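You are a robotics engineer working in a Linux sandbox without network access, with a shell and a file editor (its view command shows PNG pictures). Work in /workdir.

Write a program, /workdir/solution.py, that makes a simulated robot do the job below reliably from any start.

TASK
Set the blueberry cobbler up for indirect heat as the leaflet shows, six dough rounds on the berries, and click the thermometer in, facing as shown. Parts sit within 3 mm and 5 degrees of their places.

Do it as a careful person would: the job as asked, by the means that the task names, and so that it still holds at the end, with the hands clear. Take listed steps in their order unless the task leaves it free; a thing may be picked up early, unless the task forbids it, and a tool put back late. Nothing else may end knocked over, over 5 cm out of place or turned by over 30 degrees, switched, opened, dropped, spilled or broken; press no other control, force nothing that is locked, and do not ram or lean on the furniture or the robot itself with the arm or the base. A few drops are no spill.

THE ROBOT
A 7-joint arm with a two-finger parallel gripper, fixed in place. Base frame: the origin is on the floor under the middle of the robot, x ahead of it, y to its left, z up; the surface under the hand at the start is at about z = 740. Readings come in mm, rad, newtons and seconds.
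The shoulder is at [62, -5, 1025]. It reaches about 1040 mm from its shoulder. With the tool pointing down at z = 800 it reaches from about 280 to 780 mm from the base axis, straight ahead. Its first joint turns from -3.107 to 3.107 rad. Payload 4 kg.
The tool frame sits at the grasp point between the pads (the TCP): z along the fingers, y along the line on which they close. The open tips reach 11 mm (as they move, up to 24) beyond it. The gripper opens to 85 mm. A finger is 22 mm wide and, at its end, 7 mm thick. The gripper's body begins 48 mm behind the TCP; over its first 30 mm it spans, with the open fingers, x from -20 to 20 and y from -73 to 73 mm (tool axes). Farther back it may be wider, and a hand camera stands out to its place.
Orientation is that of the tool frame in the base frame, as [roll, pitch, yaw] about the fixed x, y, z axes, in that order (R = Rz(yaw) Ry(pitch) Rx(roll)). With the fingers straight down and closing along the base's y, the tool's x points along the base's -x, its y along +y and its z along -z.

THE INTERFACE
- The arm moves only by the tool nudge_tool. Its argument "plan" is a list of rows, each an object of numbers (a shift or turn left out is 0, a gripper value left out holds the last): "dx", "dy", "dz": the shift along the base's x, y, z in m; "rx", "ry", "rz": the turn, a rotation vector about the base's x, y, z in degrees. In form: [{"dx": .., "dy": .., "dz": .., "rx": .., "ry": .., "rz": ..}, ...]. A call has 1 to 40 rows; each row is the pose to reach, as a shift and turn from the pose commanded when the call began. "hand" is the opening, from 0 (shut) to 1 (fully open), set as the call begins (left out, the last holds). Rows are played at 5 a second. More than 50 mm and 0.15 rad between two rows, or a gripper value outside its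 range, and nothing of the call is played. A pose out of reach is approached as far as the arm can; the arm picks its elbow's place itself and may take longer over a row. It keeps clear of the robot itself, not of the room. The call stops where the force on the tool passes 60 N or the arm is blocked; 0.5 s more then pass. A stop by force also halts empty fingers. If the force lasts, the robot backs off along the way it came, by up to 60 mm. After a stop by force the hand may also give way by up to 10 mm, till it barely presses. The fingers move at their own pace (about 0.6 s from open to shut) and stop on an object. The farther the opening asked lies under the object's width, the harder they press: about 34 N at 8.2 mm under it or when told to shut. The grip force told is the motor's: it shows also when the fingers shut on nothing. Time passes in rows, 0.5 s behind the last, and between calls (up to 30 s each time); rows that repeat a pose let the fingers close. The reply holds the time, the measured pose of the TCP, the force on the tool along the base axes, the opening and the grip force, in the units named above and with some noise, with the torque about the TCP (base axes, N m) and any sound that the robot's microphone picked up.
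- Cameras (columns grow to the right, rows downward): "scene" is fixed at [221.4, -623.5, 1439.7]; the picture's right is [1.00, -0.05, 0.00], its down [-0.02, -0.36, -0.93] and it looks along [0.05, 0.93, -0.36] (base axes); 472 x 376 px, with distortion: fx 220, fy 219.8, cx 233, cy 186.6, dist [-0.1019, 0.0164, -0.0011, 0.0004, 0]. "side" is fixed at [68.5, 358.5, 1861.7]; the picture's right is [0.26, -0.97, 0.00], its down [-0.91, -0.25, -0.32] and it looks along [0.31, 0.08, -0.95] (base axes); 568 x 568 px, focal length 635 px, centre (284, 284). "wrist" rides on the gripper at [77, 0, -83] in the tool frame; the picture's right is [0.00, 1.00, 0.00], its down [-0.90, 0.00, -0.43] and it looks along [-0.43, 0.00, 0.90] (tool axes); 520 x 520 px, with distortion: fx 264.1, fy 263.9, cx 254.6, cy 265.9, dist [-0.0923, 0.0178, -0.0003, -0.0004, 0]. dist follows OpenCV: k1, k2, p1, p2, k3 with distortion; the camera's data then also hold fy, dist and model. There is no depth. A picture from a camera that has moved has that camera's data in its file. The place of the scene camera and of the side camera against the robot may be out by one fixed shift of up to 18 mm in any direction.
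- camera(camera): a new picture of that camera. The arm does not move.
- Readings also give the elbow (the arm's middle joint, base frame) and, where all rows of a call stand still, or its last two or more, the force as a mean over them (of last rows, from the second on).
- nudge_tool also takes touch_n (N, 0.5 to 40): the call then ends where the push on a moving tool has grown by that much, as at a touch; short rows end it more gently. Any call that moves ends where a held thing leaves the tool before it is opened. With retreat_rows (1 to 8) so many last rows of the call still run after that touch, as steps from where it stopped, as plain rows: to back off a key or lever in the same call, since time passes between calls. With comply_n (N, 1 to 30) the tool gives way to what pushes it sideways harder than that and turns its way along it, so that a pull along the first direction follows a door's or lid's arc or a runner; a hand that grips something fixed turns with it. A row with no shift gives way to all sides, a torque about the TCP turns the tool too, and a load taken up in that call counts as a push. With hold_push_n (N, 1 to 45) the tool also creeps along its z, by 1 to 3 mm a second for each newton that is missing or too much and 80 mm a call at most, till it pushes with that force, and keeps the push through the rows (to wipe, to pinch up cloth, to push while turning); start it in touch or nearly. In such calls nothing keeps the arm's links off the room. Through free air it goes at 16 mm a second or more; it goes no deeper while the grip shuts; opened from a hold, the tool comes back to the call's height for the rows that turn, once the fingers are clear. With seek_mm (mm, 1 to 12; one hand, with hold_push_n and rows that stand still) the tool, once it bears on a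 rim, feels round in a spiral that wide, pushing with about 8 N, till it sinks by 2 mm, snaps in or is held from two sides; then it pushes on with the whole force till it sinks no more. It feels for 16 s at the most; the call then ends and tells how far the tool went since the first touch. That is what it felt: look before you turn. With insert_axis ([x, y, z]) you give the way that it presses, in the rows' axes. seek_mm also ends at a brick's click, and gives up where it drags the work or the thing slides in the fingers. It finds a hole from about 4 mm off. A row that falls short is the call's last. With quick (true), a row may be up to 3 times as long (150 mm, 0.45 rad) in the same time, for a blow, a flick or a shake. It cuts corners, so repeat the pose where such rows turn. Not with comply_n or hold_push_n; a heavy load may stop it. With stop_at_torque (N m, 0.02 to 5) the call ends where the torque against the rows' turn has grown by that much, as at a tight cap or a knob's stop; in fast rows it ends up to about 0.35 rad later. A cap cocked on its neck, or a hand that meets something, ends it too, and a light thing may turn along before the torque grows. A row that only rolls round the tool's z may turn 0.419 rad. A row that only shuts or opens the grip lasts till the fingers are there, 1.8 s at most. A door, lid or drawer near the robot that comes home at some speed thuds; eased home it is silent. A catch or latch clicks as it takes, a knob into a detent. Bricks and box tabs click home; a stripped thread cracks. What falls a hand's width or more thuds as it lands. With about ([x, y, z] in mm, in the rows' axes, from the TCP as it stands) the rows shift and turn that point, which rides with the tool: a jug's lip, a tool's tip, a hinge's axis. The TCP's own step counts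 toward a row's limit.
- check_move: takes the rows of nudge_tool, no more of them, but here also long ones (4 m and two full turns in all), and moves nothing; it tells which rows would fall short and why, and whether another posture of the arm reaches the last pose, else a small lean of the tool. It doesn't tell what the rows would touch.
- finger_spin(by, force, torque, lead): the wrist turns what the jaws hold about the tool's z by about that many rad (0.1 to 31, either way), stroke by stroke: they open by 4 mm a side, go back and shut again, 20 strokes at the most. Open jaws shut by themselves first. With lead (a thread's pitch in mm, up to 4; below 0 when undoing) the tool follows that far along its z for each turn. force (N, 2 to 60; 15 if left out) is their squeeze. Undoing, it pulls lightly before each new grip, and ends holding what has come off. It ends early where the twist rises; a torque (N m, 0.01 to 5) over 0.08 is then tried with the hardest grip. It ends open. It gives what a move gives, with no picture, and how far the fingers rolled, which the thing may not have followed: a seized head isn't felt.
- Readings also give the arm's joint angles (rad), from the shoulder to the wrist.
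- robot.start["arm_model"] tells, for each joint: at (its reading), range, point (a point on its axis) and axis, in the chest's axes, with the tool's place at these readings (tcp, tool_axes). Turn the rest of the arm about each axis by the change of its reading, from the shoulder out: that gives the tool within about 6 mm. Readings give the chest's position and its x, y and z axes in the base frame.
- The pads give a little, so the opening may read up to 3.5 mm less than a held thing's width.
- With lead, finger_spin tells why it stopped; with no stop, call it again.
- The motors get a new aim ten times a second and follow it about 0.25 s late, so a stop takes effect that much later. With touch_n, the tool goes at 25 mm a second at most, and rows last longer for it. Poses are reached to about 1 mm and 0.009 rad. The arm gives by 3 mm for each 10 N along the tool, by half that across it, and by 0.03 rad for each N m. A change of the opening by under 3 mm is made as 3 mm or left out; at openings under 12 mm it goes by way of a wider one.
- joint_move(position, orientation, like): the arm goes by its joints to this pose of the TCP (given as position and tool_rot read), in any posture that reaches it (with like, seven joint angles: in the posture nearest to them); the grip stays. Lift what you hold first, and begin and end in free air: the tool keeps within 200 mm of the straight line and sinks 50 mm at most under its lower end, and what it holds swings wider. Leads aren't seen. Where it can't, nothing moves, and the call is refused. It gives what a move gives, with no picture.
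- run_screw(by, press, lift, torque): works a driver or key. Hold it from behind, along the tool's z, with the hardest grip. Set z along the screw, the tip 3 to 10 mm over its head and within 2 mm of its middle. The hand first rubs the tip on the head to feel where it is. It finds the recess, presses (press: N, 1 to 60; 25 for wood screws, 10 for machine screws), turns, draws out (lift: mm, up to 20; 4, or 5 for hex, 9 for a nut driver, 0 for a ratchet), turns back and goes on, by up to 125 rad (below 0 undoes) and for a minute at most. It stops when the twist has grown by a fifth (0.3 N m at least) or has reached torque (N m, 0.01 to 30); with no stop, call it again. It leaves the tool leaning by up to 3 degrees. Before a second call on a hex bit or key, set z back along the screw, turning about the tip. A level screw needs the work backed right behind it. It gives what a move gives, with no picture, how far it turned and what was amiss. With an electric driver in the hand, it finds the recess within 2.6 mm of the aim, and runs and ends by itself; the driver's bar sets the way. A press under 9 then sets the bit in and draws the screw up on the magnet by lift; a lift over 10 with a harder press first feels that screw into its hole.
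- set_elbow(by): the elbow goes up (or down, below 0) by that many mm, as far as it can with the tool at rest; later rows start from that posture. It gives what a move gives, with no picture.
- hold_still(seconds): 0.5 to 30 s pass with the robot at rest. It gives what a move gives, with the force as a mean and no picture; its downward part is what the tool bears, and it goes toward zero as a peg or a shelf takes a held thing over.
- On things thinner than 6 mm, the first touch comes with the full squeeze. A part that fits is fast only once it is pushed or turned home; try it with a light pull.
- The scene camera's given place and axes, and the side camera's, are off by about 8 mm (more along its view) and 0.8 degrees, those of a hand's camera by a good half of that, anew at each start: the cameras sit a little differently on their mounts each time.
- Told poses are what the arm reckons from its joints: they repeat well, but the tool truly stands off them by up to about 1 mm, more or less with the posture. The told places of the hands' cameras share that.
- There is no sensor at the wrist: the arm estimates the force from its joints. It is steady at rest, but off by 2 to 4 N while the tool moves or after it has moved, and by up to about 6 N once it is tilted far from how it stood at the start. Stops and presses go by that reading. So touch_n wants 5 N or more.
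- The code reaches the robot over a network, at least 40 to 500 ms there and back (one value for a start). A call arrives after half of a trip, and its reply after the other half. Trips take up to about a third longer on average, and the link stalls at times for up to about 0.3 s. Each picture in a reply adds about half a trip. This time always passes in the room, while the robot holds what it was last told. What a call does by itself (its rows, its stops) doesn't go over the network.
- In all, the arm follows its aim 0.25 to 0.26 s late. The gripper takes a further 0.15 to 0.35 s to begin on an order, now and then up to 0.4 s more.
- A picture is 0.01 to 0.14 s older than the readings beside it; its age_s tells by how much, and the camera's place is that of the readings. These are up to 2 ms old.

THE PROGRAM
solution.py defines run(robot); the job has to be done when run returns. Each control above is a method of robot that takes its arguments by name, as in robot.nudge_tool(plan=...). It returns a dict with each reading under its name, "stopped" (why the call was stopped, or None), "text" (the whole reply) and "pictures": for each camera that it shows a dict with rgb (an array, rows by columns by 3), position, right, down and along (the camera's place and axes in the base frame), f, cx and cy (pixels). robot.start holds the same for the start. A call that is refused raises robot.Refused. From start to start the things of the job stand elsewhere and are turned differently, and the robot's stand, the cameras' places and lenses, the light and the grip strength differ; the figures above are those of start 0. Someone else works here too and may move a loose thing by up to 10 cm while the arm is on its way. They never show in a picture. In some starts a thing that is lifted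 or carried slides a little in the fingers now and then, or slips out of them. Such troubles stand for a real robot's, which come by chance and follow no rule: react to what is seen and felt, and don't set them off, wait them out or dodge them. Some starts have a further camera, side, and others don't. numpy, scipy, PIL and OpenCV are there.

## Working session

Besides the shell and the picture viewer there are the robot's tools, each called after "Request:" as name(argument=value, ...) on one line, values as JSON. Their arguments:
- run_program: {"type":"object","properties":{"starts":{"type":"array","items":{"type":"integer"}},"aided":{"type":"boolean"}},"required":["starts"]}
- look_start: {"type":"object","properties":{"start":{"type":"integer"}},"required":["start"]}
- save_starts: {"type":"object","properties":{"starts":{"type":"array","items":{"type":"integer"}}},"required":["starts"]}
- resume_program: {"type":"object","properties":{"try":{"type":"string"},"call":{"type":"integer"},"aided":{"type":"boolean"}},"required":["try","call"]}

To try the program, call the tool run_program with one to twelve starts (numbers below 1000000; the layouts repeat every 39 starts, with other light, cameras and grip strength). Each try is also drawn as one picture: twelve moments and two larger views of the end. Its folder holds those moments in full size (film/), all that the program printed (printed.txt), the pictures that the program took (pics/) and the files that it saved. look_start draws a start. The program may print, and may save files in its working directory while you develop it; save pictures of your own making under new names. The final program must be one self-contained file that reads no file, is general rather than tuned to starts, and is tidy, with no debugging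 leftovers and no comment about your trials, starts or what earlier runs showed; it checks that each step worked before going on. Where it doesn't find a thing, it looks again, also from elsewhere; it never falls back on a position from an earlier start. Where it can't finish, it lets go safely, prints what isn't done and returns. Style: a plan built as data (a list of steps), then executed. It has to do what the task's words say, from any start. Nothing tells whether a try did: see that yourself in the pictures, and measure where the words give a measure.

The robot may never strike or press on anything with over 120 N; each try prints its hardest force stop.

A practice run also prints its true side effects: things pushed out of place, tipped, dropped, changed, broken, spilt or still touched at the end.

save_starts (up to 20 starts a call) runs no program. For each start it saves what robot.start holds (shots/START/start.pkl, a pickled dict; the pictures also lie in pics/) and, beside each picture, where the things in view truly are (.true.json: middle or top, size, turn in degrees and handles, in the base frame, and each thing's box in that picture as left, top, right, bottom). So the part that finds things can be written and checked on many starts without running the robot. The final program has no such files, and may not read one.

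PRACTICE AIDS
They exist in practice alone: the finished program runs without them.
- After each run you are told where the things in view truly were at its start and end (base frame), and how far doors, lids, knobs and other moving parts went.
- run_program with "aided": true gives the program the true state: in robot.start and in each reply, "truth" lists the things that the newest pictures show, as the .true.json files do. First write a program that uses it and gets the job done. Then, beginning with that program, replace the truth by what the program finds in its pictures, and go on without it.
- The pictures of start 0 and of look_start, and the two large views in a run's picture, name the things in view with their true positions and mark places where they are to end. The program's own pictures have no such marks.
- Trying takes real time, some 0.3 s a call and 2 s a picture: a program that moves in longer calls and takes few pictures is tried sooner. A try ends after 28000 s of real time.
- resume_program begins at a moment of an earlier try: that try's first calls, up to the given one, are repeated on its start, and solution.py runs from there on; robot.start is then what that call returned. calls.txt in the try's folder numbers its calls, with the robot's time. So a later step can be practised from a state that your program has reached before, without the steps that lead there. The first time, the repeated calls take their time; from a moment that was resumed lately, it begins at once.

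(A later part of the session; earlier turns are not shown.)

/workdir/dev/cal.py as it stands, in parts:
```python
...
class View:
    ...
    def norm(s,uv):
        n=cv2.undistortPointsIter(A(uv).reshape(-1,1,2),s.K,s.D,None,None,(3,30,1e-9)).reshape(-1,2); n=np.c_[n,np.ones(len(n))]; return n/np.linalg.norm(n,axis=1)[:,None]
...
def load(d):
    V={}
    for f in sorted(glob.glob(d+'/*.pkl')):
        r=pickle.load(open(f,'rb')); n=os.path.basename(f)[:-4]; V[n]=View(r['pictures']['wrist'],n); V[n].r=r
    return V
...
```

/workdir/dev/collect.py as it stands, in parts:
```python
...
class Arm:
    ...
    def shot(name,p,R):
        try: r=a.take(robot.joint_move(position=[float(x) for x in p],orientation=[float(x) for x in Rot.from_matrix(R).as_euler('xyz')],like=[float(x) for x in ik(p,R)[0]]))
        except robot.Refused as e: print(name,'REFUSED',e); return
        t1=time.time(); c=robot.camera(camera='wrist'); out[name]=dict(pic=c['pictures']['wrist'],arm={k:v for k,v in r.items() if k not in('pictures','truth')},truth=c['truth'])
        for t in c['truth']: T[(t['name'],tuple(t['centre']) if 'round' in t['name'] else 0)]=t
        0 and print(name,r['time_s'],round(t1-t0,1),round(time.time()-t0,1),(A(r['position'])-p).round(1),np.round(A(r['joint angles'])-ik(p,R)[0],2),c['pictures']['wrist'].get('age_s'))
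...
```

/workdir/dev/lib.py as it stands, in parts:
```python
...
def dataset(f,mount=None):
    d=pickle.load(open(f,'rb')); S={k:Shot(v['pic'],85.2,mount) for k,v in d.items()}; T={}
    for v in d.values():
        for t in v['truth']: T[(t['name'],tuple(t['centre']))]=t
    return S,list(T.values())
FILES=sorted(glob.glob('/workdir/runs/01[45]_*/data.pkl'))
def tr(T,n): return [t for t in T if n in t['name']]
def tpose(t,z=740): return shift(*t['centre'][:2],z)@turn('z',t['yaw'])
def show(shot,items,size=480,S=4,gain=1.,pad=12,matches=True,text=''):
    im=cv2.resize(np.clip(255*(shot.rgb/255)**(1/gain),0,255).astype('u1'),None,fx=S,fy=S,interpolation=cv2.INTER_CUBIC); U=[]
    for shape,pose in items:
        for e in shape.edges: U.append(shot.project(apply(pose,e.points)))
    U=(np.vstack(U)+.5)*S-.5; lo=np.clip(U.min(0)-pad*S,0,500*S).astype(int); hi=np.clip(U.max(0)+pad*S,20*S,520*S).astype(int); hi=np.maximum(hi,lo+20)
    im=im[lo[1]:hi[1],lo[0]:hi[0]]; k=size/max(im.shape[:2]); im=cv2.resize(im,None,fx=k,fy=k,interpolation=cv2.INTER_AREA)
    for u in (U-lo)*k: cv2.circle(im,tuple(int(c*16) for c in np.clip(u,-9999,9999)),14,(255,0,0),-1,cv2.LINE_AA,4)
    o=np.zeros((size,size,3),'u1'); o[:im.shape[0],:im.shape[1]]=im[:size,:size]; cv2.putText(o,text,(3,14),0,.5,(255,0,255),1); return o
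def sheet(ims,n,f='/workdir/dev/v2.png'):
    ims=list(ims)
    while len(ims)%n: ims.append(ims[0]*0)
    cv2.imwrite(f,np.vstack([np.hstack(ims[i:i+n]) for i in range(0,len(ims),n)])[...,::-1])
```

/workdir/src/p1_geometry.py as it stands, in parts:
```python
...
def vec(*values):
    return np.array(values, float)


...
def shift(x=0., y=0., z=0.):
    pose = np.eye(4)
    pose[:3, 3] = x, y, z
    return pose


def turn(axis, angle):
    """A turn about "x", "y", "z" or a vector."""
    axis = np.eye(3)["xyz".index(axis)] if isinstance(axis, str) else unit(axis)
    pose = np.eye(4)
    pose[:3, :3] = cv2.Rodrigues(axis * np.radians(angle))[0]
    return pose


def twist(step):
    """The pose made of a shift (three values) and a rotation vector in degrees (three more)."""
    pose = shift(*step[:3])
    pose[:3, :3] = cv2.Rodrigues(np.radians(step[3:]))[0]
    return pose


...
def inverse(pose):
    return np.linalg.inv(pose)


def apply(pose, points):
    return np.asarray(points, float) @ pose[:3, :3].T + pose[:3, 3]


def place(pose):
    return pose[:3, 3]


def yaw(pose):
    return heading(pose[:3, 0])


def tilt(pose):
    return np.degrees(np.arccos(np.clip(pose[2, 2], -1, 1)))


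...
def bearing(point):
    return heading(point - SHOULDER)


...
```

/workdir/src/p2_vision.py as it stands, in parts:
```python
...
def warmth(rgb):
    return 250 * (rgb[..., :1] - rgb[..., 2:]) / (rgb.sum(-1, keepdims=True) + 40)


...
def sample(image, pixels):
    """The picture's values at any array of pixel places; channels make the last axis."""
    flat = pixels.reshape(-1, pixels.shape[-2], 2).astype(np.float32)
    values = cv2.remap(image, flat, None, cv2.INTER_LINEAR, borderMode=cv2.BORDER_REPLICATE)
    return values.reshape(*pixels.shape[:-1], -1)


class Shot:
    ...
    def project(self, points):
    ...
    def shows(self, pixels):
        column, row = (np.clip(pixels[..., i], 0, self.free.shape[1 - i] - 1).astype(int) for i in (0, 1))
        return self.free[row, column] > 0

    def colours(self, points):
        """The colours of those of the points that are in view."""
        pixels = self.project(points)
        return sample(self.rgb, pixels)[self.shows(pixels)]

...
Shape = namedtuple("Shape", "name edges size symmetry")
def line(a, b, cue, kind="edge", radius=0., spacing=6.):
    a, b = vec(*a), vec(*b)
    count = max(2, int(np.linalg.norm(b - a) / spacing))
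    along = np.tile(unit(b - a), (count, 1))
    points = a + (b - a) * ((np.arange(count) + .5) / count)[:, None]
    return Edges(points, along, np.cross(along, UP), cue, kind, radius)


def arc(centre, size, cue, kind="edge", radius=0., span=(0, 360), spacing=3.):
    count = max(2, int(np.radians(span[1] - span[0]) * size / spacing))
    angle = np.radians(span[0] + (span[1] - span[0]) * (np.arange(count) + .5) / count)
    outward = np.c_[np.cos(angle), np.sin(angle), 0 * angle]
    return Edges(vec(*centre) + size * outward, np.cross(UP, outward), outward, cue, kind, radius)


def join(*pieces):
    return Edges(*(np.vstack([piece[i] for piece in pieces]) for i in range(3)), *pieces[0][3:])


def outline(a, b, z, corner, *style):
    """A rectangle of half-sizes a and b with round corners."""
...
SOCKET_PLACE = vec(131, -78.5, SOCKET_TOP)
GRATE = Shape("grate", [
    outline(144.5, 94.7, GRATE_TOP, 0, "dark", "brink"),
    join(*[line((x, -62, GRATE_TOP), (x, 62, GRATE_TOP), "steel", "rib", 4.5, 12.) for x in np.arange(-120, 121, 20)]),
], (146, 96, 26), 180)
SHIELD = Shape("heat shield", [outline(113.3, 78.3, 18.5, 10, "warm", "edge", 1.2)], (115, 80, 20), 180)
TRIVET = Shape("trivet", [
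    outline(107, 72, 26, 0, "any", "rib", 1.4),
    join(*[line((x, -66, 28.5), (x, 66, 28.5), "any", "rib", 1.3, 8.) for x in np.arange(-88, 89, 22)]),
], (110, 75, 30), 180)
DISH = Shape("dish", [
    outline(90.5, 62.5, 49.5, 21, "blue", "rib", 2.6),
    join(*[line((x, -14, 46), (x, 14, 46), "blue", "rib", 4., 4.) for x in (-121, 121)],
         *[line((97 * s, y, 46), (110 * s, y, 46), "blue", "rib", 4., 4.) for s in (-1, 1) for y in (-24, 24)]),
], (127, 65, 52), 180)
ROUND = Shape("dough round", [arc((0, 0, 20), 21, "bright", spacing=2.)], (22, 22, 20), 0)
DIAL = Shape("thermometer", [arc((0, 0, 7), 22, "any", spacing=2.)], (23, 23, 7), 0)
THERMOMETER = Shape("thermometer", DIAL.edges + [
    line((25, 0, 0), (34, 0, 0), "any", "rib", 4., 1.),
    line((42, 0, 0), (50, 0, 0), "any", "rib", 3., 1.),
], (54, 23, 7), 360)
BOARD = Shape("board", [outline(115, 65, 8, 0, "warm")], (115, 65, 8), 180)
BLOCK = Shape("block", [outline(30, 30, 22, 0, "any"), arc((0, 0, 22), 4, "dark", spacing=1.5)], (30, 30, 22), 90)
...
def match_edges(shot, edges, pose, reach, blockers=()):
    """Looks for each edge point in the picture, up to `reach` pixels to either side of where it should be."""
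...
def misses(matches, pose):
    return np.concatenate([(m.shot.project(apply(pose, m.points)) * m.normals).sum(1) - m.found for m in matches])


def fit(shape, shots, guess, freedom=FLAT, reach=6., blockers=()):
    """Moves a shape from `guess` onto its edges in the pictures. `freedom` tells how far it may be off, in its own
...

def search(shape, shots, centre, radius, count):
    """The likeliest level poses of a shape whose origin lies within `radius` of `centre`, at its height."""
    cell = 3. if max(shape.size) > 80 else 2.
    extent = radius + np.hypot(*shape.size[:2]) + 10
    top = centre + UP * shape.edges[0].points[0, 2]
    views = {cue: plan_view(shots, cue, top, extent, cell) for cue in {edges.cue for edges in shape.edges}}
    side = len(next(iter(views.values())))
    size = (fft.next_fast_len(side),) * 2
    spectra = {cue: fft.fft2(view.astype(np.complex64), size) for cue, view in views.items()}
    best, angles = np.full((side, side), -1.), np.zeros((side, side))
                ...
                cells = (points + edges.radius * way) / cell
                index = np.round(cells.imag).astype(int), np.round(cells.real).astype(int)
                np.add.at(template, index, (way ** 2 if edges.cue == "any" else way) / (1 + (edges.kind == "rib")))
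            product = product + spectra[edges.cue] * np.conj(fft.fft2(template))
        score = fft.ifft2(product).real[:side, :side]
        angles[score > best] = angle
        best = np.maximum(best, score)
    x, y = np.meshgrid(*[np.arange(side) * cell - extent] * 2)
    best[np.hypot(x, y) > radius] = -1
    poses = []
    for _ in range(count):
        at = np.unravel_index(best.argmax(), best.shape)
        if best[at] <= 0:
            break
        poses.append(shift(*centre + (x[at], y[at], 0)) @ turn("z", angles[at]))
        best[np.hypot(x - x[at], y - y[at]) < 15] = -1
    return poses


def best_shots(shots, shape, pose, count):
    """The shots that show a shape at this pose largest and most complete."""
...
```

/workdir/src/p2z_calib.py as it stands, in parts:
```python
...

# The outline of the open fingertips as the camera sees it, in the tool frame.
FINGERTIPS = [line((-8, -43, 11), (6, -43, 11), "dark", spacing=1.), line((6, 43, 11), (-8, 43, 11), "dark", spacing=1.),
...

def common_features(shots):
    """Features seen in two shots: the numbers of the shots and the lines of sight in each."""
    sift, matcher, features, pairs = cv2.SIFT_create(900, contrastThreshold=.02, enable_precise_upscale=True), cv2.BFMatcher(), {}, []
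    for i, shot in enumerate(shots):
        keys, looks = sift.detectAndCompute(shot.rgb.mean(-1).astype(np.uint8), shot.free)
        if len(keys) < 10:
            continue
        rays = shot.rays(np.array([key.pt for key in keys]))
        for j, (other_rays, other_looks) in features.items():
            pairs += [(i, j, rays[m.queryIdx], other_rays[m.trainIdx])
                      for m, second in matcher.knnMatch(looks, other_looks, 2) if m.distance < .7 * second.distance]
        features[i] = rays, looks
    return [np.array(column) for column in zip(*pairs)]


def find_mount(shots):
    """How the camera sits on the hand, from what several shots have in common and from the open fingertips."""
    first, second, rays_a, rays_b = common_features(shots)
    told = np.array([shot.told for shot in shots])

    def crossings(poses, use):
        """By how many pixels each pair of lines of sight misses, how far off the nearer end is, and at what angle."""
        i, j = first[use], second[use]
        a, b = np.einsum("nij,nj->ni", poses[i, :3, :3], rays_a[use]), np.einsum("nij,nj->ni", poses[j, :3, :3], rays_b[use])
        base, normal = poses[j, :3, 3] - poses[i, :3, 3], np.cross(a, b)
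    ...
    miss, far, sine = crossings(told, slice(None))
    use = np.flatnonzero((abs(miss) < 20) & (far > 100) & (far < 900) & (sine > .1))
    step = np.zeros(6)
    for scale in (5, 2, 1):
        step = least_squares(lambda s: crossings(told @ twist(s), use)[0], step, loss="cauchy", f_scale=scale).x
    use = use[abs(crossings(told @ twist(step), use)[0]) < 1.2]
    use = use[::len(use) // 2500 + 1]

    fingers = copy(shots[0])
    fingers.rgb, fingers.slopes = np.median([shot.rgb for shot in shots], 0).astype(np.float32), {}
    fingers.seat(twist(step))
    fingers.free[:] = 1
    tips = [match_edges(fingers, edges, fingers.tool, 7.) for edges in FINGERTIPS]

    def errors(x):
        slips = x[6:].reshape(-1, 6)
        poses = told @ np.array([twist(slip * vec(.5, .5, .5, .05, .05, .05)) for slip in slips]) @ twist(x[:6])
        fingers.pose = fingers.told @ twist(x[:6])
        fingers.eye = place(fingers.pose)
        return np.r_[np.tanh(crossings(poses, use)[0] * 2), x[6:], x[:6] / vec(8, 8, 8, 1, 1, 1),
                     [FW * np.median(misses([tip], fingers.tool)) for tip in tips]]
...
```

```bash
cd /workdir; python3 - <<'E'
s=open('src/p2z_calib.py').read()
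a=s.index('# The outline of the open fingertips'); b=s.index('def common_features')
s=s[:a].rstrip('\n')+'\n\n'+s[b:]
a=s.index('    fingers = copy(shots[0])')
s=s[:a]+'''    def errors(x):
        """Each told pose may itself be slightly off: x holds the mount and then six values a shot."""
        slips = np.array([twist(slip * vec(.5, .5, .5, .05, .05, .05)) for slip in x[6:].reshape(-1, 6)])
        return np.r_[np.tanh(2 * crossings(told @ slips @ twist(x[:6]), use)[0]), x[6:], x[:6] / vec(8, 8, 8, 1, 1, 1)]
    return twist(least_squares(errors, np.r_[step, np.zeros(6 * len(shots))], max_nfev=15).x[:6])
'''
s=s.replace(' and from the open fingertips','')
open('src/p2z_calib.py','w').write(s)
E
sed -i '/^from copy import copy/d' src/p1_geometry.py
cat >> dev/lib.py <<'E'
_M={}
def calibrated(f):
    p='/workdir/dev/mounts.pkl'; M=pickle.load(open(p,'rb')) if os.path.exists(p) else {}
    if f not in M:
        S,T=dataset(f); M[f]=find_mount([s for k,s in S.items() if k[0] in 'gz' or k in ('s0','s1','s2','start')]); pickle.dump(M,open(p,'wb'))
    return dataset(f,M[f])
E
cat > dev/t7.py <<'E'
from lib import *
import lib
def refine(shape,data,funcs):
    "common shape parameters: each func maps (edge index, points) -> displacement per unit"
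    A=0;b=0
    for shots,g in data:
        r=fit(shape,shots,g,LOOSE if len(shots)>1 else FLAT); ms=[(i,match_edges(s,e,r.pose,2.5)) for s in shots for i,e in enumerate(shape.edges)]; ms=[(i,m) for i,m in ms if m]
        M=[m for i,m in ms]; miss=misses(M,r.pose); w=np.concatenate([m.weight for m in M])/(1+miss**2)**2
        J=np.stack([misses(M,r.pose@twist(.05*e))-miss for e in np.eye(6)[[0,1,5]]],1)/.05
        K=np.stack([misses([m._replace(points=m.points+.05*f(i,m.points)) for i,m in ms],r.pose)-miss for f in funcs],1)/.05
        miss=misses(M,shift(z=740-place(r.pose)[2]+place(g)[2]-740)@r.pose)
        P=np.c_[J,K]; H=P.T*w@P; gq=P.T@(w*miss); Hi=np.linalg.inv(H[:3,:3]+1e-6*np.eye(3)); A=A+H[3:,3:]-H[3:,:3]@Hi@H[:3,3:]; b=b+gq[3:]-H[3:,:3]@Hi@gq[:3]
    return -np.linalg.solve(A,b)
D=[calibrated(f) for f in FILES]
for shape,n,k in ((GRATE,'baking','g2'),(SHIELD,'shield','shield'),(TRIVET,'trivet','trivet'),(DISH,'dish','dish'),(ROUND,'round','round0')):
    data=[]; E=[]
    for S,T in D:
        t=tr(T,n)[0]
        if n=='round': t=min(tr(T,n),key=lambda t:np.linalg.norm(vec(*t['centre'])-S[k].eye)+100*t['tilt'])
        g=tpose(t,t['centre'][2]-10 if n=='round' else 740); data.append((best_shots(S.values(),shape,g,5),g))
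        r=fit(shape,[S[k]],g); e=inverse(g)@r.pose; E.append([*(place(r.pose)-place(g))[:2],yaw(e),r.support])
    fs=[]
    for j in range(len(shape.edges)):
        mx=abs(shape.edges[j].points).max(0)
        for ax in range(3):
            if shape is not DISH and j==1 and ax==1: continue
            fs.append(lambda i,P,j=j,ax=ax,mx=mx:(i==j)*np.eye(3)[ax]*(P[:,ax:ax+1]/mx[ax] if ax<2 else 1+0*P[:,:1]))
    print(n,refine(shape,data,fs)); print(np.array(E).T)
E
cd dev; python3 t7.py
```

```text
baking [ 1.22  1.21 -1.54  0.59 -0.45]
[[-0.32 -2.06 -1.17  0.17 -0.1   0.92  0.01  2.01 -1.23 -0.13 -0.22 -0.69]
 [-0.23 -0.2   0.59  0.18  0.47  0.01 -1.73 -1.87 -1.78 -0.67  1.09 -0.88]
 [-0.06  0.27  0.03  0.04 -0.39 -0.41  0.04 -0.22  0.37 -0.11 -0.19  0.53]
 [ 0.79  0.77  0.79  0.74  0.77  0.92  0.63  0.72  0.82  0.71  0.76  0.79]]
shield [-0.18 -0.16 -2.82]
[[-1.15  0.87 -2.05 -1.19  0.31 -1.25 -0.36  1.88 -1.38  0.83  2.19  2.12]
 [-1.96  1.39  1.25  1.53  1.69  0.    2.37  0.58  0.52  0.43 -0.96 -0.75]
 [-0.32 -0.11  0.07 -0.38 -0.09 -0.02  0.06  0.25  0.29  0.9   0.09 -0.04]
 [ 0.42  0.75  0.74  0.89  0.94  0.8   0.69  0.86  0.8   0.53  0.51  0.79]]
trivet [-0.02 -0.02 -1.    0.12 -0.52]
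[[-0.17 -0.67 -0.51 -0.57 -1.38 -0.53 -1.25 -0.14 -1.51 -0.31 -0.17 -0.83]
 [-0.08  1.51  0.08 -0.42  0.24 -0.62 -0.3  -2.49 -1.98 -0.81  0.44  0.62]
 [-0.3  -0.27 -0.2   0.38 -0.12 -0.06  0.46 -0.1   0.27 -0.03  0.47 -0.35]
 [ 0.9   0.98  0.98  0.99  0.99  0.96  0.98  0.98  0.97  0.98  0.96  0.98]]
dish [ 0.58  0.18 -1.01  0.13  0.24 -0.26]
[[ 0.25 -1.41  0.03 -0.07 -0.55  0.27 -1.01  0.68 -0.76  0.19 -0.46 -0.69]
 [-0.59  0.45  0.61 -0.25  0.48  0.12 -1.12 -1.63 -1.38 -1.99 -0.13  0.23]
 [-0.11  0.24 -0.22  0.33 -0.46 -0.46  0.37  0.11  0.01  0.24 -0.05 -0.3 ]
 [ 0.89  0.93  0.83  0.86  0.88  0.86  0.76  0.81  0.95  0.94  0.86  0.86]]
round [ 0.03 -0.03 -0.77]
[[ 0.13 -0.64 -1.99 -1.39 -1.08 -0.84 -1.39 -0.1  -0.17 -0.62 -1.55 -1.37]
 [-1.31  0.4   0.05 -0.66 -0.96 -0.65 -0.22 -1.47 -2.23 -1.03  0.71  0.21]
 [ 0.06  0.    0.02  0.08  0.04  0.07  0.    0.08  0.08  0.06  0.05  0.02]
 [ 0.78  0.46  0.57  0.69  0.71  0.55  0.57  0.74  0.82  0.77  0.82  0.75]]
```

```bash
cd /workdir; cat > dev/t9.py <<'E'
from lib import *
ims=[]
for f in FILES[:12]:
    S,T=calibrated(f); t=tr(T,'shield')[0]; g=tpose(t); s=S['shield']
    r=fit(SHIELD,[s],g); g=shift(*place(g))@turn('z',yaw(r.pose))
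    e=SHIELD.edges[0]; k=np.linspace(0,len(e.points)-1,900); I=lambda a:np.stack([np.interp(k,np.arange(len(a)),a[:,i]) for i in range(3)],1)
    P=I(e.points)[None]+I(e.outward)[None]*np.arange(8,-12,-1/6)[:,None,None]
    im=sample(s.rgb,s.project(apply(g,P))); w=np.repeat(warmth(im)*2,3,2); im=np.hstack([im,w]); im[48,::8]=0,255,255; im[-2:]=0
    ims.append(np.clip(im,0,255).astype('u1'))
sheet(ims,1)
E
cd dev; python3 t9.py
```

```text
(no output)
```

View /workdir/dev/v2.png

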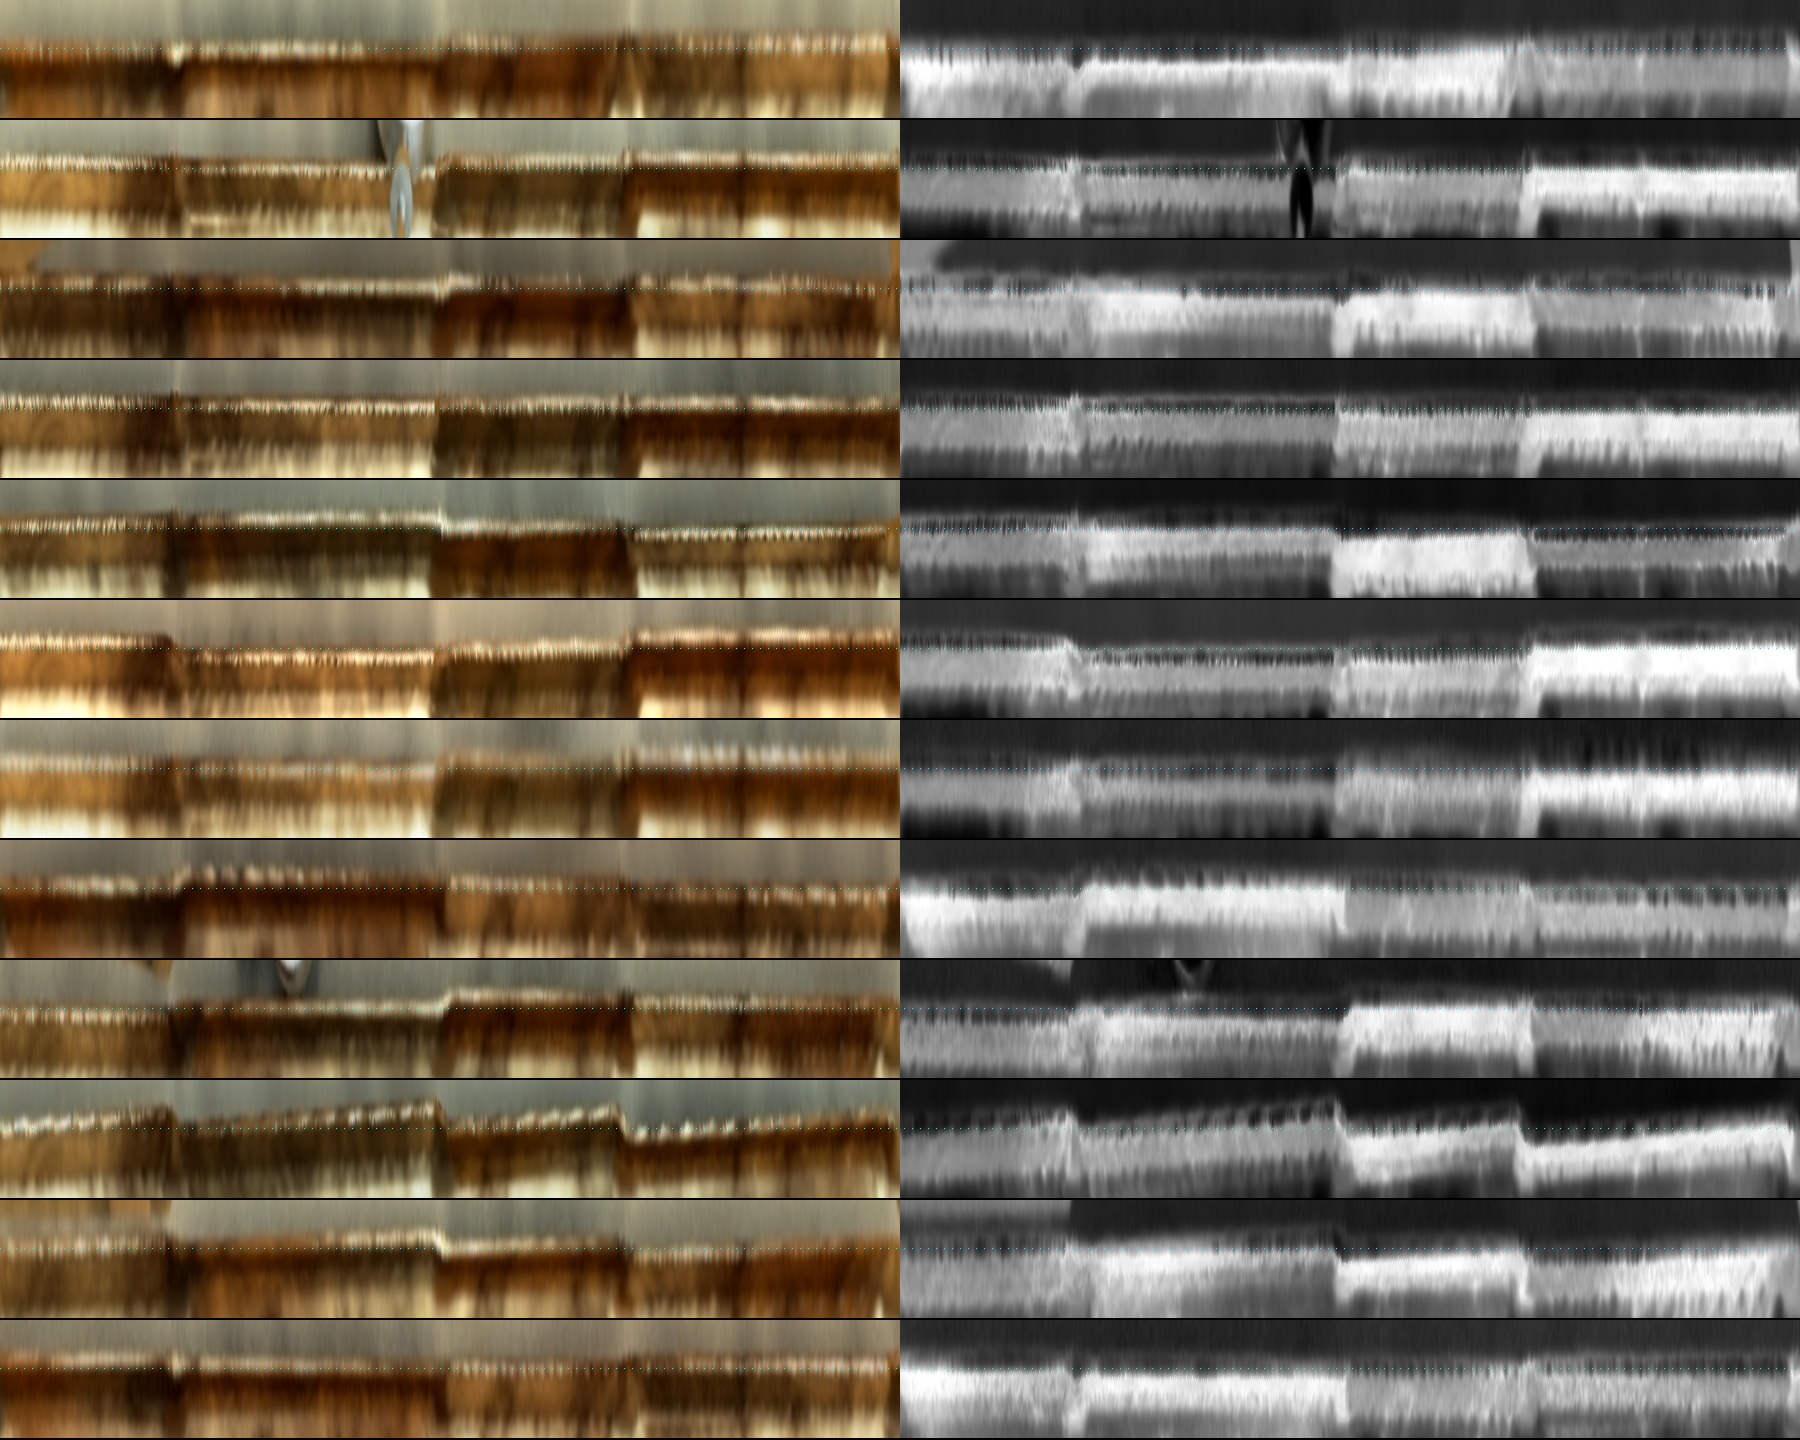

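```bash
cd /workdir; cat > dev/t10.py <<'E'
from lib import *
import re
src=open('t7.py').read(); exec(src[src.index('def refine'):src.index('D=[')])
D=[calibrated(f) for f in FILES]
for name,ed in dict(steel=outline(113.5,78.5,19.5,10,'steel','rib',1.1),bright=outline(113.5,78.5,19.5,10,'bright','rib',1.1),blue=outline(113.5,78.5,19.5,10,'blue','rib',1.1),brink=outline(112.2,77.2,19.5,9,'warm','brink',0)).items():
    shape=SHIELD._replace(edges=[ed]); E=[]; data=[]
    for S,T in D:
        g=tpose(tr(T,'shield')[0]); r=fit(shape,[S['shield']],g@twist(vec(2,-2,0,0,0,1))); e=inverse(g)@r.pose; r2=fit(shape,best_shots(S.values(),shape,g,3),g,LOOSE)
        E.append([*(place(r.pose)-place(g))[:2],yaw(e),r.support,place(r2.pose)[2]-740,tilt(r2.pose),r2.support]); data.append((best_shots(S.values(),shape,g,3),g))
    mx=abs(ed.points).max(0)
    print(name,refine(shape,data,[lambda i,P,ax=ax:np.eye(3)[ax]*(P[:,ax:ax+1]/mx[ax] if ax<2 else 1+0*P[:,:1]) for ax in range(3)])); print(np.array(E).T)
E
cd dev; python3 t10.py
```

```text
steel [ 0.   -0.04  0.62]
[[ 0.38 -1.04 -0.13  0.22 -1.24  0.41 -0.8   0.18  0.13 -0.71 -0.41 -0.41]
 [ 0.24 -0.29 -0.25 -0.34 -0.09 -1.93 -0.95 -1.8  -1.8  -0.31  0.62  0.98]
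 [-0.24  0.09  0.34 -0.24 -0.24 -0.06  0.34  0.38  0.3  -0.45 -0.59  0.11]
 [ 0.8   0.84  0.84  0.96  0.93  0.96  0.9   0.91  0.88  0.72  0.72  0.89]
 [-0.14  1.01  0.71  0.71  0.3  -0.13  0.9   0.53  0.17  1.95  0.1   0.65]
 [ 0.44  0.26  0.1   0.18  0.35  0.48  0.84  0.35  0.03  0.2   0.05  0.59]
 [ 0.9   0.87  0.82  0.89  0.81  0.89  0.84  0.85  0.86  0.85  0.76  0.89]]
bright [ 0.03 -0.02  0.35]
[[ 0.73 -0.99 -0.11  0.24 -1.2   0.41 -0.8   0.24  0.08 -0.5  -0.31 -0.32]
 [ 0.3  -0.21 -0.17 -0.3  -0.06 -1.86 -0.91 -1.73 -1.79 -0.05  0.72  0.95]
 [-0.2   0.09  0.25 -0.27 -0.27 -0.07  0.31  0.37  0.34 -0.32 -0.5   0.14]
 [ 0.87  0.89  0.91  0.96  0.95  0.96  0.9   0.92  0.9   0.86  0.88  0.92]
 [-0.42  0.94  0.42  0.68  0.1  -0.19  0.99  0.16 -0.12  1.63 -0.08  0.28]
 [ 0.2   0.06  0.23  0.15  0.32  0.54  0.48  0.14  0.33  0.15  0.14  0.39]
 [ 0.91  0.87  0.81  0.94  0.87  0.91  0.84  0.85  0.9   0.88  0.82  0.92]]
blue [-0.08 -0.12  0.13]
[[ 0.76 -0.78  0.    0.42 -0.93  0.64 -0.31  0.43  0.27 -0.45 -0.   -0.25]
 [ 0.71 -0.5  -0.21 -0.19  0.2  -1.51 -0.36 -1.66 -1.5  -0.12  0.82  0.62]
 [-0.37  0.05  0.38 -0.24 -0.28 -0.19  0.09  0.35  0.42 -0.37 -0.34  0.07]
 [ 0.74  0.87  0.85  0.95  0.92  0.85  0.83  0.88  0.87  0.77  0.82  0.91]
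 [-1.02  0.52  0.03  0.55  0.21 -0.67 -0.95 -0.6  -0.06  1.3  -1.41 -0.09]
 [ 0.44  0.73  0.91  0.1   0.43  0.79  0.57  0.06  0.22  0.06  2.04  0.58]
 [ 0.91  0.8   0.86  0.97  0.88  0.94  0.8   0.88  0.86  0.86  0.76  0.89]]
brink [-0.01 -0.02  0.12]
[[ 0.41 -0.8  -0.05  0.52 -0.88  0.68 -0.46  0.43  0.22 -0.64 -0.15 -0.32]
 [ 0.46 -0.59 -0.08 -0.13  0.19 -1.64 -0.55 -1.7  -1.61 -0.33  0.76  0.7 ]
 [-0.37  0.1   0.36 -0.24 -0.31 -0.09  0.21  0.33  0.38 -0.41 -0.46  0.09]
 [ 0.89  0.77  0.87  0.95  0.92  0.98  0.95  0.92  0.88  0.72  0.8   0.9 ]
 [-0.97  0.75  0.21  0.92  0.36 -0.45 -0.72 -0.72  0.04  1.39 -0.89  0.13]
 [ 0.29  0.63  0.76  0.45  0.33  0.36  0.46  0.66  0.19  0.33  0.23  0.56]
 [ 0.91  0.92  0.92  0.97  0.96  0.98  0.91  0.95  0.93  0.92  0.88  0.94]]
```

```bash
cd /workdir; python3 - <<'E'
s=open('src/p2_vision.py').read()
a=s.index('GRATE = Shape('); b=s.index('DIAL = Shape')
s=s[:a]+'''GRATE = Shape("grate", [
    outline(145.7, 95.9, 16.6, 0, "dark", "brink"),
    join(*[line((x, -62, 17.6), (x, 62, 17.6), "steel", "rib", 4.5, 12.) for x in np.arange(-6, 7) * 20.1]),
], (146, 96, 26), 180)
SHIELD = Shape("heat shield", [
    outline(112.2, 77.2, 19.6, 9, "warm", "brink"),
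    outline(113.5, 78.5, 19.8, 10, "bright", "rib", 1.1),
], (115, 80, 20), 180)
TRIVET = Shape("trivet", [
    outline(107, 72, 25.2, 0, "any", "rib", 1.4),
    join(*[line((x, -66, 28.2), (x, 66, 28.2), "any", "rib", 1.3, 8.) for x in np.arange(-4, 5) * 22]),
], (110, 75, 30), 180)
DISH = Shape("dish", [
    outline(91, 62.7, 48.7, 21, "blue", "rib", 2.6),
    join(*[line((x, -14, 46), (x, 14, 46), "blue", "rib", 4., 4.) for x in (-121, 121)],
         *[line((97 * s, y, 46), (110 * s, y, 46), "blue", "rib", 4., 4.) for s in (-1, 1) for y in (-24, 24)]),
], (127, 65, 52), 180)
ROUND = Shape("dough round", [arc((0, 0, 19.5), 21, "bright", spacing=2.)], (22, 22, 20), 0)
'''+s[b:]
open('src/p2_vision.py','w').write(s)
E
cat > dev/t11.py <<'E'
from lib import *
for f in FILES:
    S0,T=dataset(f); S,T=calibrated(f); t0=time.time(); G=tpose(tr(T,'baking')[0]); out=f[-16:-9]
    for k in ('start','s0','s1','s2'):
        s=S0[k]; c=vec(60,0,740)+apply(turn('z',bearing(s.eye)),(600,0,0))
        R=[fit(GRATE,[s],p,vec(30,30,10,1,1,15)) for p in search(GRATE,[s],c,480,3)]; r=max(R,key=lambda r:r.support)
        out+=' [%.0f s%.2f d%.1f v%.1f]'%(np.linalg.norm((place(r.pose)-place(G))[:2]),r.support,r.doubt,s.shows(s.project(apply(r.pose,GRATE.edges[0].points))).mean())
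    t1=time.time(); V=[s for k,s in S.items() if k[0] in 'gz' or k in ('s0','s1','s2','start')]
    for shape,n in ((SHIELD,'shield'),(TRIVET,'trivet'),(DISH,'dish'),(BOARD,'board'),(BLOCK,'block')):
        if not tr(T,n): continue
        g=tpose(tr(T,n)[0]); R=[fit(shape,best_shots(V,shape,p,2),p) for p in search(shape,V,place(G),560,4)]
        out+='\n    '+n+' '.join(' %4.0f s%.2f'%(np.linalg.norm(place(r.pose)-place(g)),r.support) for r in R)
    print(out.replace('\n',''),round(t1-t0,1),round(time.time()-t1,1))
E
cd dev; python3 t11.py
```

```text
_start0 [5 s1.00 d2.6 v0.8] [6 s1.00 d2.9 v1.0] [6 s0.99 d1.6 v0.9] [864 s0.41 d1.7 v1.0]    shield    0 s0.91    23 s0.62    16 s0.49    10 s0.55    trivet  342 s0.46   405 s0.48   408 s0.37   369 s0.42    dish    1 s0.77    29 s0.42    29 s0.45   610 s0.33    board  367 s0.83   353 s0.63     2 s0.57   389 s0.57    block    0 s1.00   115 s0.59   326 s0.51    16 s0.57 2.6 5.1
_start3 [13 s0.96 d30.0 v0.5] [1048 s0.63 d1.7 v1.0] [505 s0.60 d0.9 v0.9] [6 s1.00 d1.0 v0.8]    shield    1 s0.84    18 s0.58    13 s0.55    28 s0.46    trivet    4 s0.83    18 s0.74    40 s0.63   300 s0.46    dish    1 s0.65   277 s0.12   291 s0.08   301 s0.13    board  327 s0.42   316 s0.56     1 s0.47   345 s0.57    block    2 s1.00   520 s0.62   546 s0.59   489 s0.61 2.5 5.0
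start40 [405 s0.44 d0.6 v1.0] [5 s1.00 d1.2 v0.9] [5 s1.00 d1.1 v0.9] [5 s0.99 d1.5 v1.0]    shield    1 s0.87     9 s0.61    15 s0.58    65 s0.43    trivet    1 s0.88   329 s0.43   331 s0.46   397 s0.42    dish    1 s0.80    41 s0.28   670 s0.25   320 s0.09    board  355 s0.43     2 s0.77   374 s0.42   364 s0.52    block    1 s1.00   804 s0.91   804 s0.87   804 s0.75 2.8 5.5
start41 [444 s0.56 d3.6 v1.0] [6 s1.00 d1.4 v0.8] [7 s1.00 d1.1 v1.0] [6 s1.00 d1.1 v1.0]    shield    0 s0.91    11 s0.57    19 s0.50    34 s0.47    trivet  311 s0.42   331 s0.45   362 s0.47   303 s0.47    dish    1 s0.78    28 s0.40   308 s0.08   353 s0.06    board    1 s0.75   310 s0.48   333 s0.46   324 s0.42    block    1 s1.00   340 s0.55   407 s0.61   458 s0.60 2.5 5.1
start43 [400 s0.48 d0.5 v1.0] [1 s1.00 d1.5 v1.0] [9 s0.92 d3.6 v0.8] [3 s1.00 d1.2 v1.0]    shield    1 s0.88    14 s0.51    10 s0.51    13 s0.56    trivet    2 s0.91   308 s0.53   327 s0.48   307 s0.47    dish    1 s0.84    27 s0.45    29 s0.46    40 s0.26    board  320 s0.44   302 s0.57     2 s0.62   312 s0.41    block    1 s1.00   365 s0.60   425 s0.59   746 s0.68 2.2 5.0
start44 [453 s0.42 d1.6 v0.8] [58 s0.69 d2.6 v0.9] [2 s1.00 d1.0 v0.9] [2 s1.00 d1.0 v0.9]    shield    2 s0.93    11 s0.65    35 s0.47    20 s0.54    trivet  321 s0.47   342 s0.48   324 s0.46     0 s0.90    dish    1 s0.85   283 s0.12   327 s0.10   293 s0.17    board  299 s0.38     2 s0.61   327 s0.62   312 s0.31    block    1 s1.00   404 s0.63   335 s0.52   320 s0.52 2.0 4.7
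start45 [563 s0.58 d2.2 v0.6] [469 s0.56 d1.0 v1.0] [747 s0.52 d2.1 v0.8] [6 s1.00 d1.0 v0.8]    shield    1 s0.89    11 s0.62    21 s0.53    34 s0.49    trivet    1 s0.82   332 s0.41   351 s0.47   343 s0.45    dish    1 s0.57    29 s0.35    41 s0.25   320 s0.07    board  272 s0.64     1 s0.59   297 s0.50   277 s0.44    block    1 s1.00   761 s0.45   763 s0.56   741 s0.39 2.2 5.1
start47 [2 s0.99 d2.3 v0.7] [5 s1.00 d1.3 v1.0] [5 s1.00 d1.2 v1.0] [6 s0.95 d1.4 v1.0]    shield    2 s0.89    14 s0.69    10 s0.55     2 s0.89    trivet  321 s0.43   388 s0.41   324 s0.47   391 s0.40    dish    3 s0.59   615 s0.29   606 s0.18    43 s0.31    board  371 s0.51   365 s0.46     2 s0.63   392 s0.51    block    1 s0.99   328 s0.55   395 s0.57   518 s0.50 2.1 5.1Traceback (most recent call last):
  File "/workdir/dev/t11.py", line 5, in <module>
    s=S0[k]; c=vec(60,0,740)+apply(turn('z',bearing(s.eye)),(600,0,0))
      ~~^^^
KeyError: 's2'
```

```bash
cd /workdir; python3 - <<'E'
s=open('src/p2_vision.py').read()
s=s.replace('''def search(shape, shots, centre, radius, count):
    """The likeliest level poses of a shape whose origin lies within `radius` of `centre`, at its height."""''','''def search(shape, shots, centre, radius, count, taken=()):
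    """The likeliest level poses of a shape whose origin lies within `radius` of `centre`, at its height, and not in
    one of the `taken` places, given as (pose, size)."""''')
s=s.replace('''    best[np.hypot(x, y) > radius] = -1
''','''    best[np.hypot(x, y) > radius] = -1
    for pose, size in taken:
        local = apply(inverse(pose), centre + np.stack([x, y, 0 * x], -1))
        best[(abs(local[..., :2]) < vec(*size[:2]) + min(shape.size[:2]) / 2).all(-1)] = -1
''')
s=s.replace('outline(115, 65, 8, 0, "warm")','outline(115, 65, 7.5, 0, "any")')
open('src/p2_vision.py','w').write(s)
E
cat > dev/t11.py <<'E'
from lib import *
ims=[]
for f in FILES:
    S,T=calibrated(f); G=tpose(tr(T,'baking')[0]); out=f[-16:-9]
    V=[s for k,s in S.items() if k[0] in 'gz' or k in ('s0','s1','s2','start')]; taken=[(G,GRATE.size),(tpose(tr(T,'shield')[0]),SHIELD.size),(tpose(tr(T,'dish')[0]),DISH.size)]
    for shape,n in ((TRIVET,'trivet'),(BOARD,'board')):
        if not tr(T,n): continue
        g=tpose(tr(T,n)[0]); R=[fit(shape,best_shots(V,shape,p,2),p) for p in search(shape,V,place(G),560,3,taken)]
        out+='  '+n+' '.join(' %4.0f s%.2f'%(np.linalg.norm(place(r.pose)-place(g)),r.support) for r in R)
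    print(out)
    out=''
    for p in search(ROUND,V,place(G)+UP*5,560,9):
        sh=best_shots(V,ROUND,p,3); r=fit(ROUND,sh,p,vec(30,30,10,10,10,.01)); c=apply(r.pose,(0,0,10))
        t=min(tr(T,'round')+tr(T,'thermo'),key=lambda t:np.linalg.norm(vec(*t['centre'])-c)); d=np.linalg.norm(vec(*t['centre'])-c)
        col=np.median(np.vstack([s.colours(apply(r.pose,arc((0,0,20),10,'').points)) for s in sh]),0)
        out+=' [%s%.0f s%.2f %d,%d,%d]'%(t['name'][0],d,r.support,*col)
    print('   ',out)
    t=tr(T,'thermo')[0]; g=shift(*t['centre'])@turn('z',t['yaw']+90)@shift(-15.5); ims.append(show(S['thermo'],[(THERMOMETER,g)],300,pad=25,text=str(t['tilt'])))
    t=min(tr(T,'round'),key=lambda t:np.linalg.norm(vec(*t['centre'])-S['round0'].eye)); r=fit(ROUND,[S['round0'],S['round1']],tpose(t,t['centre'][2]-10),vec(30,30,10,10,10,.01)); ims.append(show(S['round0'],[(ROUND,r.pose)],300,text='%d %d'%(t['tilt'],tilt(r.pose))))
sheet(ims,6)
E
cd dev; python3 t11.py
```

```text
_start0  trivet    1 s0.77    19 s0.63    20 s0.66  board  316 s0.61     2 s0.54   495 s0.60
     [d1 s0.91 237,236,186] [d1 s0.92 237,238,198] [d1 s0.93 238,237,184] [d1 s0.89 238,238,194] [d3 s0.69 228,227,174] [d1 s0.82 233,233,193] [d307 s0.38 217,227,218] [g127 s0.58 198,157,82] [g90 s0.60 185,144,76]
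_start3  trivet    4 s0.83    18 s0.74    40 s0.63  board  258 s0.56   327 s0.65   351 s0.55
     [d1 s0.80 234,239,212] [d2 s0.79 231,237,212] [d1 s0.80 226,231,198] [d2 s0.85 229,234,212] [d4 s0.63 220,223,192] [d4 s0.65 229,234,213] [d493 s0.57 175,176,152] [d210 s0.51 171,172,146] [g158 s0.57 143,97,46]
start40  trivet    1 s0.88    22 s0.75    21 s0.69  board    6 s0.54   323 s0.51   223 s0.28
     [d1 s0.87 226,214,153] [d1 s0.96 227,217,167] [d2 s0.87 224,213,158] [d2 s0.90 215,206,157] [d2 s0.82 215,201,142] [d1 s0.87 218,204,142] [g16 s0.73 157,126,90] [d191 s0.43 205,207,196] [d131 s0.67 111,63,14]
start41  trivet    0 s0.91    22 s0.76   154 s0.35  board    1 s0.68   321 s0.51   441 s0.44
     [d1 s0.93 222,219,167] [d1 s0.88 230,227,169] [d1 s0.94 220,216,166] [d1 s0.93 231,226,172] [d1 s0.95 222,218,167] [d2 s0.72 220,216,168] [d669 s0.66 160,158,138] [d664 s0.53 160,157,138] [d658 s0.58 152,152,136]
start43  trivet    2 s0.91    20 s0.76    21 s0.78  board  741 s0.74   308 s0.38   734 s0.74
     [d1 s0.92 226,230,182] [d1 s0.92 219,223,180] [d1 s0.83 222,226,181] [d1 s0.92 229,234,194] [d4 s0.67 218,221,173] [d5 s0.66 221,226,183] [d311 s0.52 145,152,142] [g140 s0.38 129,88,39] [d276 s0.37 185,196,167]
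start44  trivet    0 s0.90    22 s0.77    22 s0.73  board  273 s0.33     2 s0.72   311 s0.48
     [d0 s0.95 254,249,197] [d1 s0.90 254,239,183] [d1 s0.93 254,247,188] [d1 s0.93 254,249,192] [d3 s0.68 254,253,203] [d5 s0.66 254,246,188] [g16 s0.85 254,252,246] [d244 s0.32 192,176,141] [d262 s0.39 198,181,145]
start45  trivet    1 s0.82    19 s0.51    23 s0.58  board    1 s0.62   351 s0.57   458 s0.36
     [d1 s0.86 223,225,201] [d2 s0.90 227,229,204] [d1 s0.83 237,239,209] [d1 s0.83 220,221,192] [d2 s0.90 227,231,205] [d2 s0.67 233,233,189] [g235 s0.51 154,115,69] [d362 s0.40 214,215,184] [d206 s0.20 184,182,145]
start47  trivet    1 s0.90    22 s0.76    19 s0.71  board  343 s0.50   426 s0.60   451 s0.41
     [d2 s0.92 224,209,149] [d2 s0.96 230,218,160] [d1 s0.92 227,214,152] [d1 s0.87 224,212,158] [d1 s0.86 228,214,152] [d2 s0.91 220,202,140] [g15 s0.74 162,135,108] [d313 s0.41 202,203,192] [d299 s0.48 198,200,189]
start48  trivet    2 s0.84    20 s0.71    21 s0.65  board    1 s0.78   306 s0.50   332 s0.57
     [d1 s0.91 224,226,180] [d2 s0.92 237,239,194] [d2 s0.88 222,222,174] [d1 s0.94 236,238,191] [d3 s0.88 220,219,172] [d5 s0.67 219,219,174] [g16 s0.82 132,104,68] [g65 s0.51 115,80,36] [d344 s0.44 216,229,225]
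start49  trivet    1 s0.91    65 s0.78    43 s0.72  board    2 s0.74   333 s0.56    35 s0.59
     [d3 s0.91 217,225,194] [d1 s0.86 202,209,171] [d1 s0.94 228,235,195] [d1 s0.89 208,213,169] [d1 s0.92 191,196,161] [d1 s0.92 236,245,206] [g16 s0.93 151,137,115] [d210 s0.52 179,191,163] [d277 s0.45 121,80,34]
start50  trivet    0 s0.89    22 s0.74    22 s0.74  board  307 s0.54     1 s0.75   305 s0.42
     [d1 s0.93 232,229,182] [d1 s0.92 232,230,186] [d1 s0.92 228,224,176] [d1 s0.87 234,231,188] [d2 s0.99 235,233,190] [d1 s0.94 234,230,187] [g15 s0.95 209,209,196] [g249 s0.39 121,74,28] [d338 s0.34 211,217,210]
start52  trivet    1 s0.90    21 s0.75    22 s0.75  board    2 s0.57   306 s0.51    39 s0.40
     [d1 s0.91 244,238,189] [d1 s0.91 232,225,177] [d1 s0.83 250,243,191] [d1 s0.92 251,245,194] [d2 s0.67 235,227,180] [d1 s0.90 245,237,191] [g16 s0.91 189,147,97] [d282 s0.63 159,151,133] [g220 s0.36 189,168,133]
```

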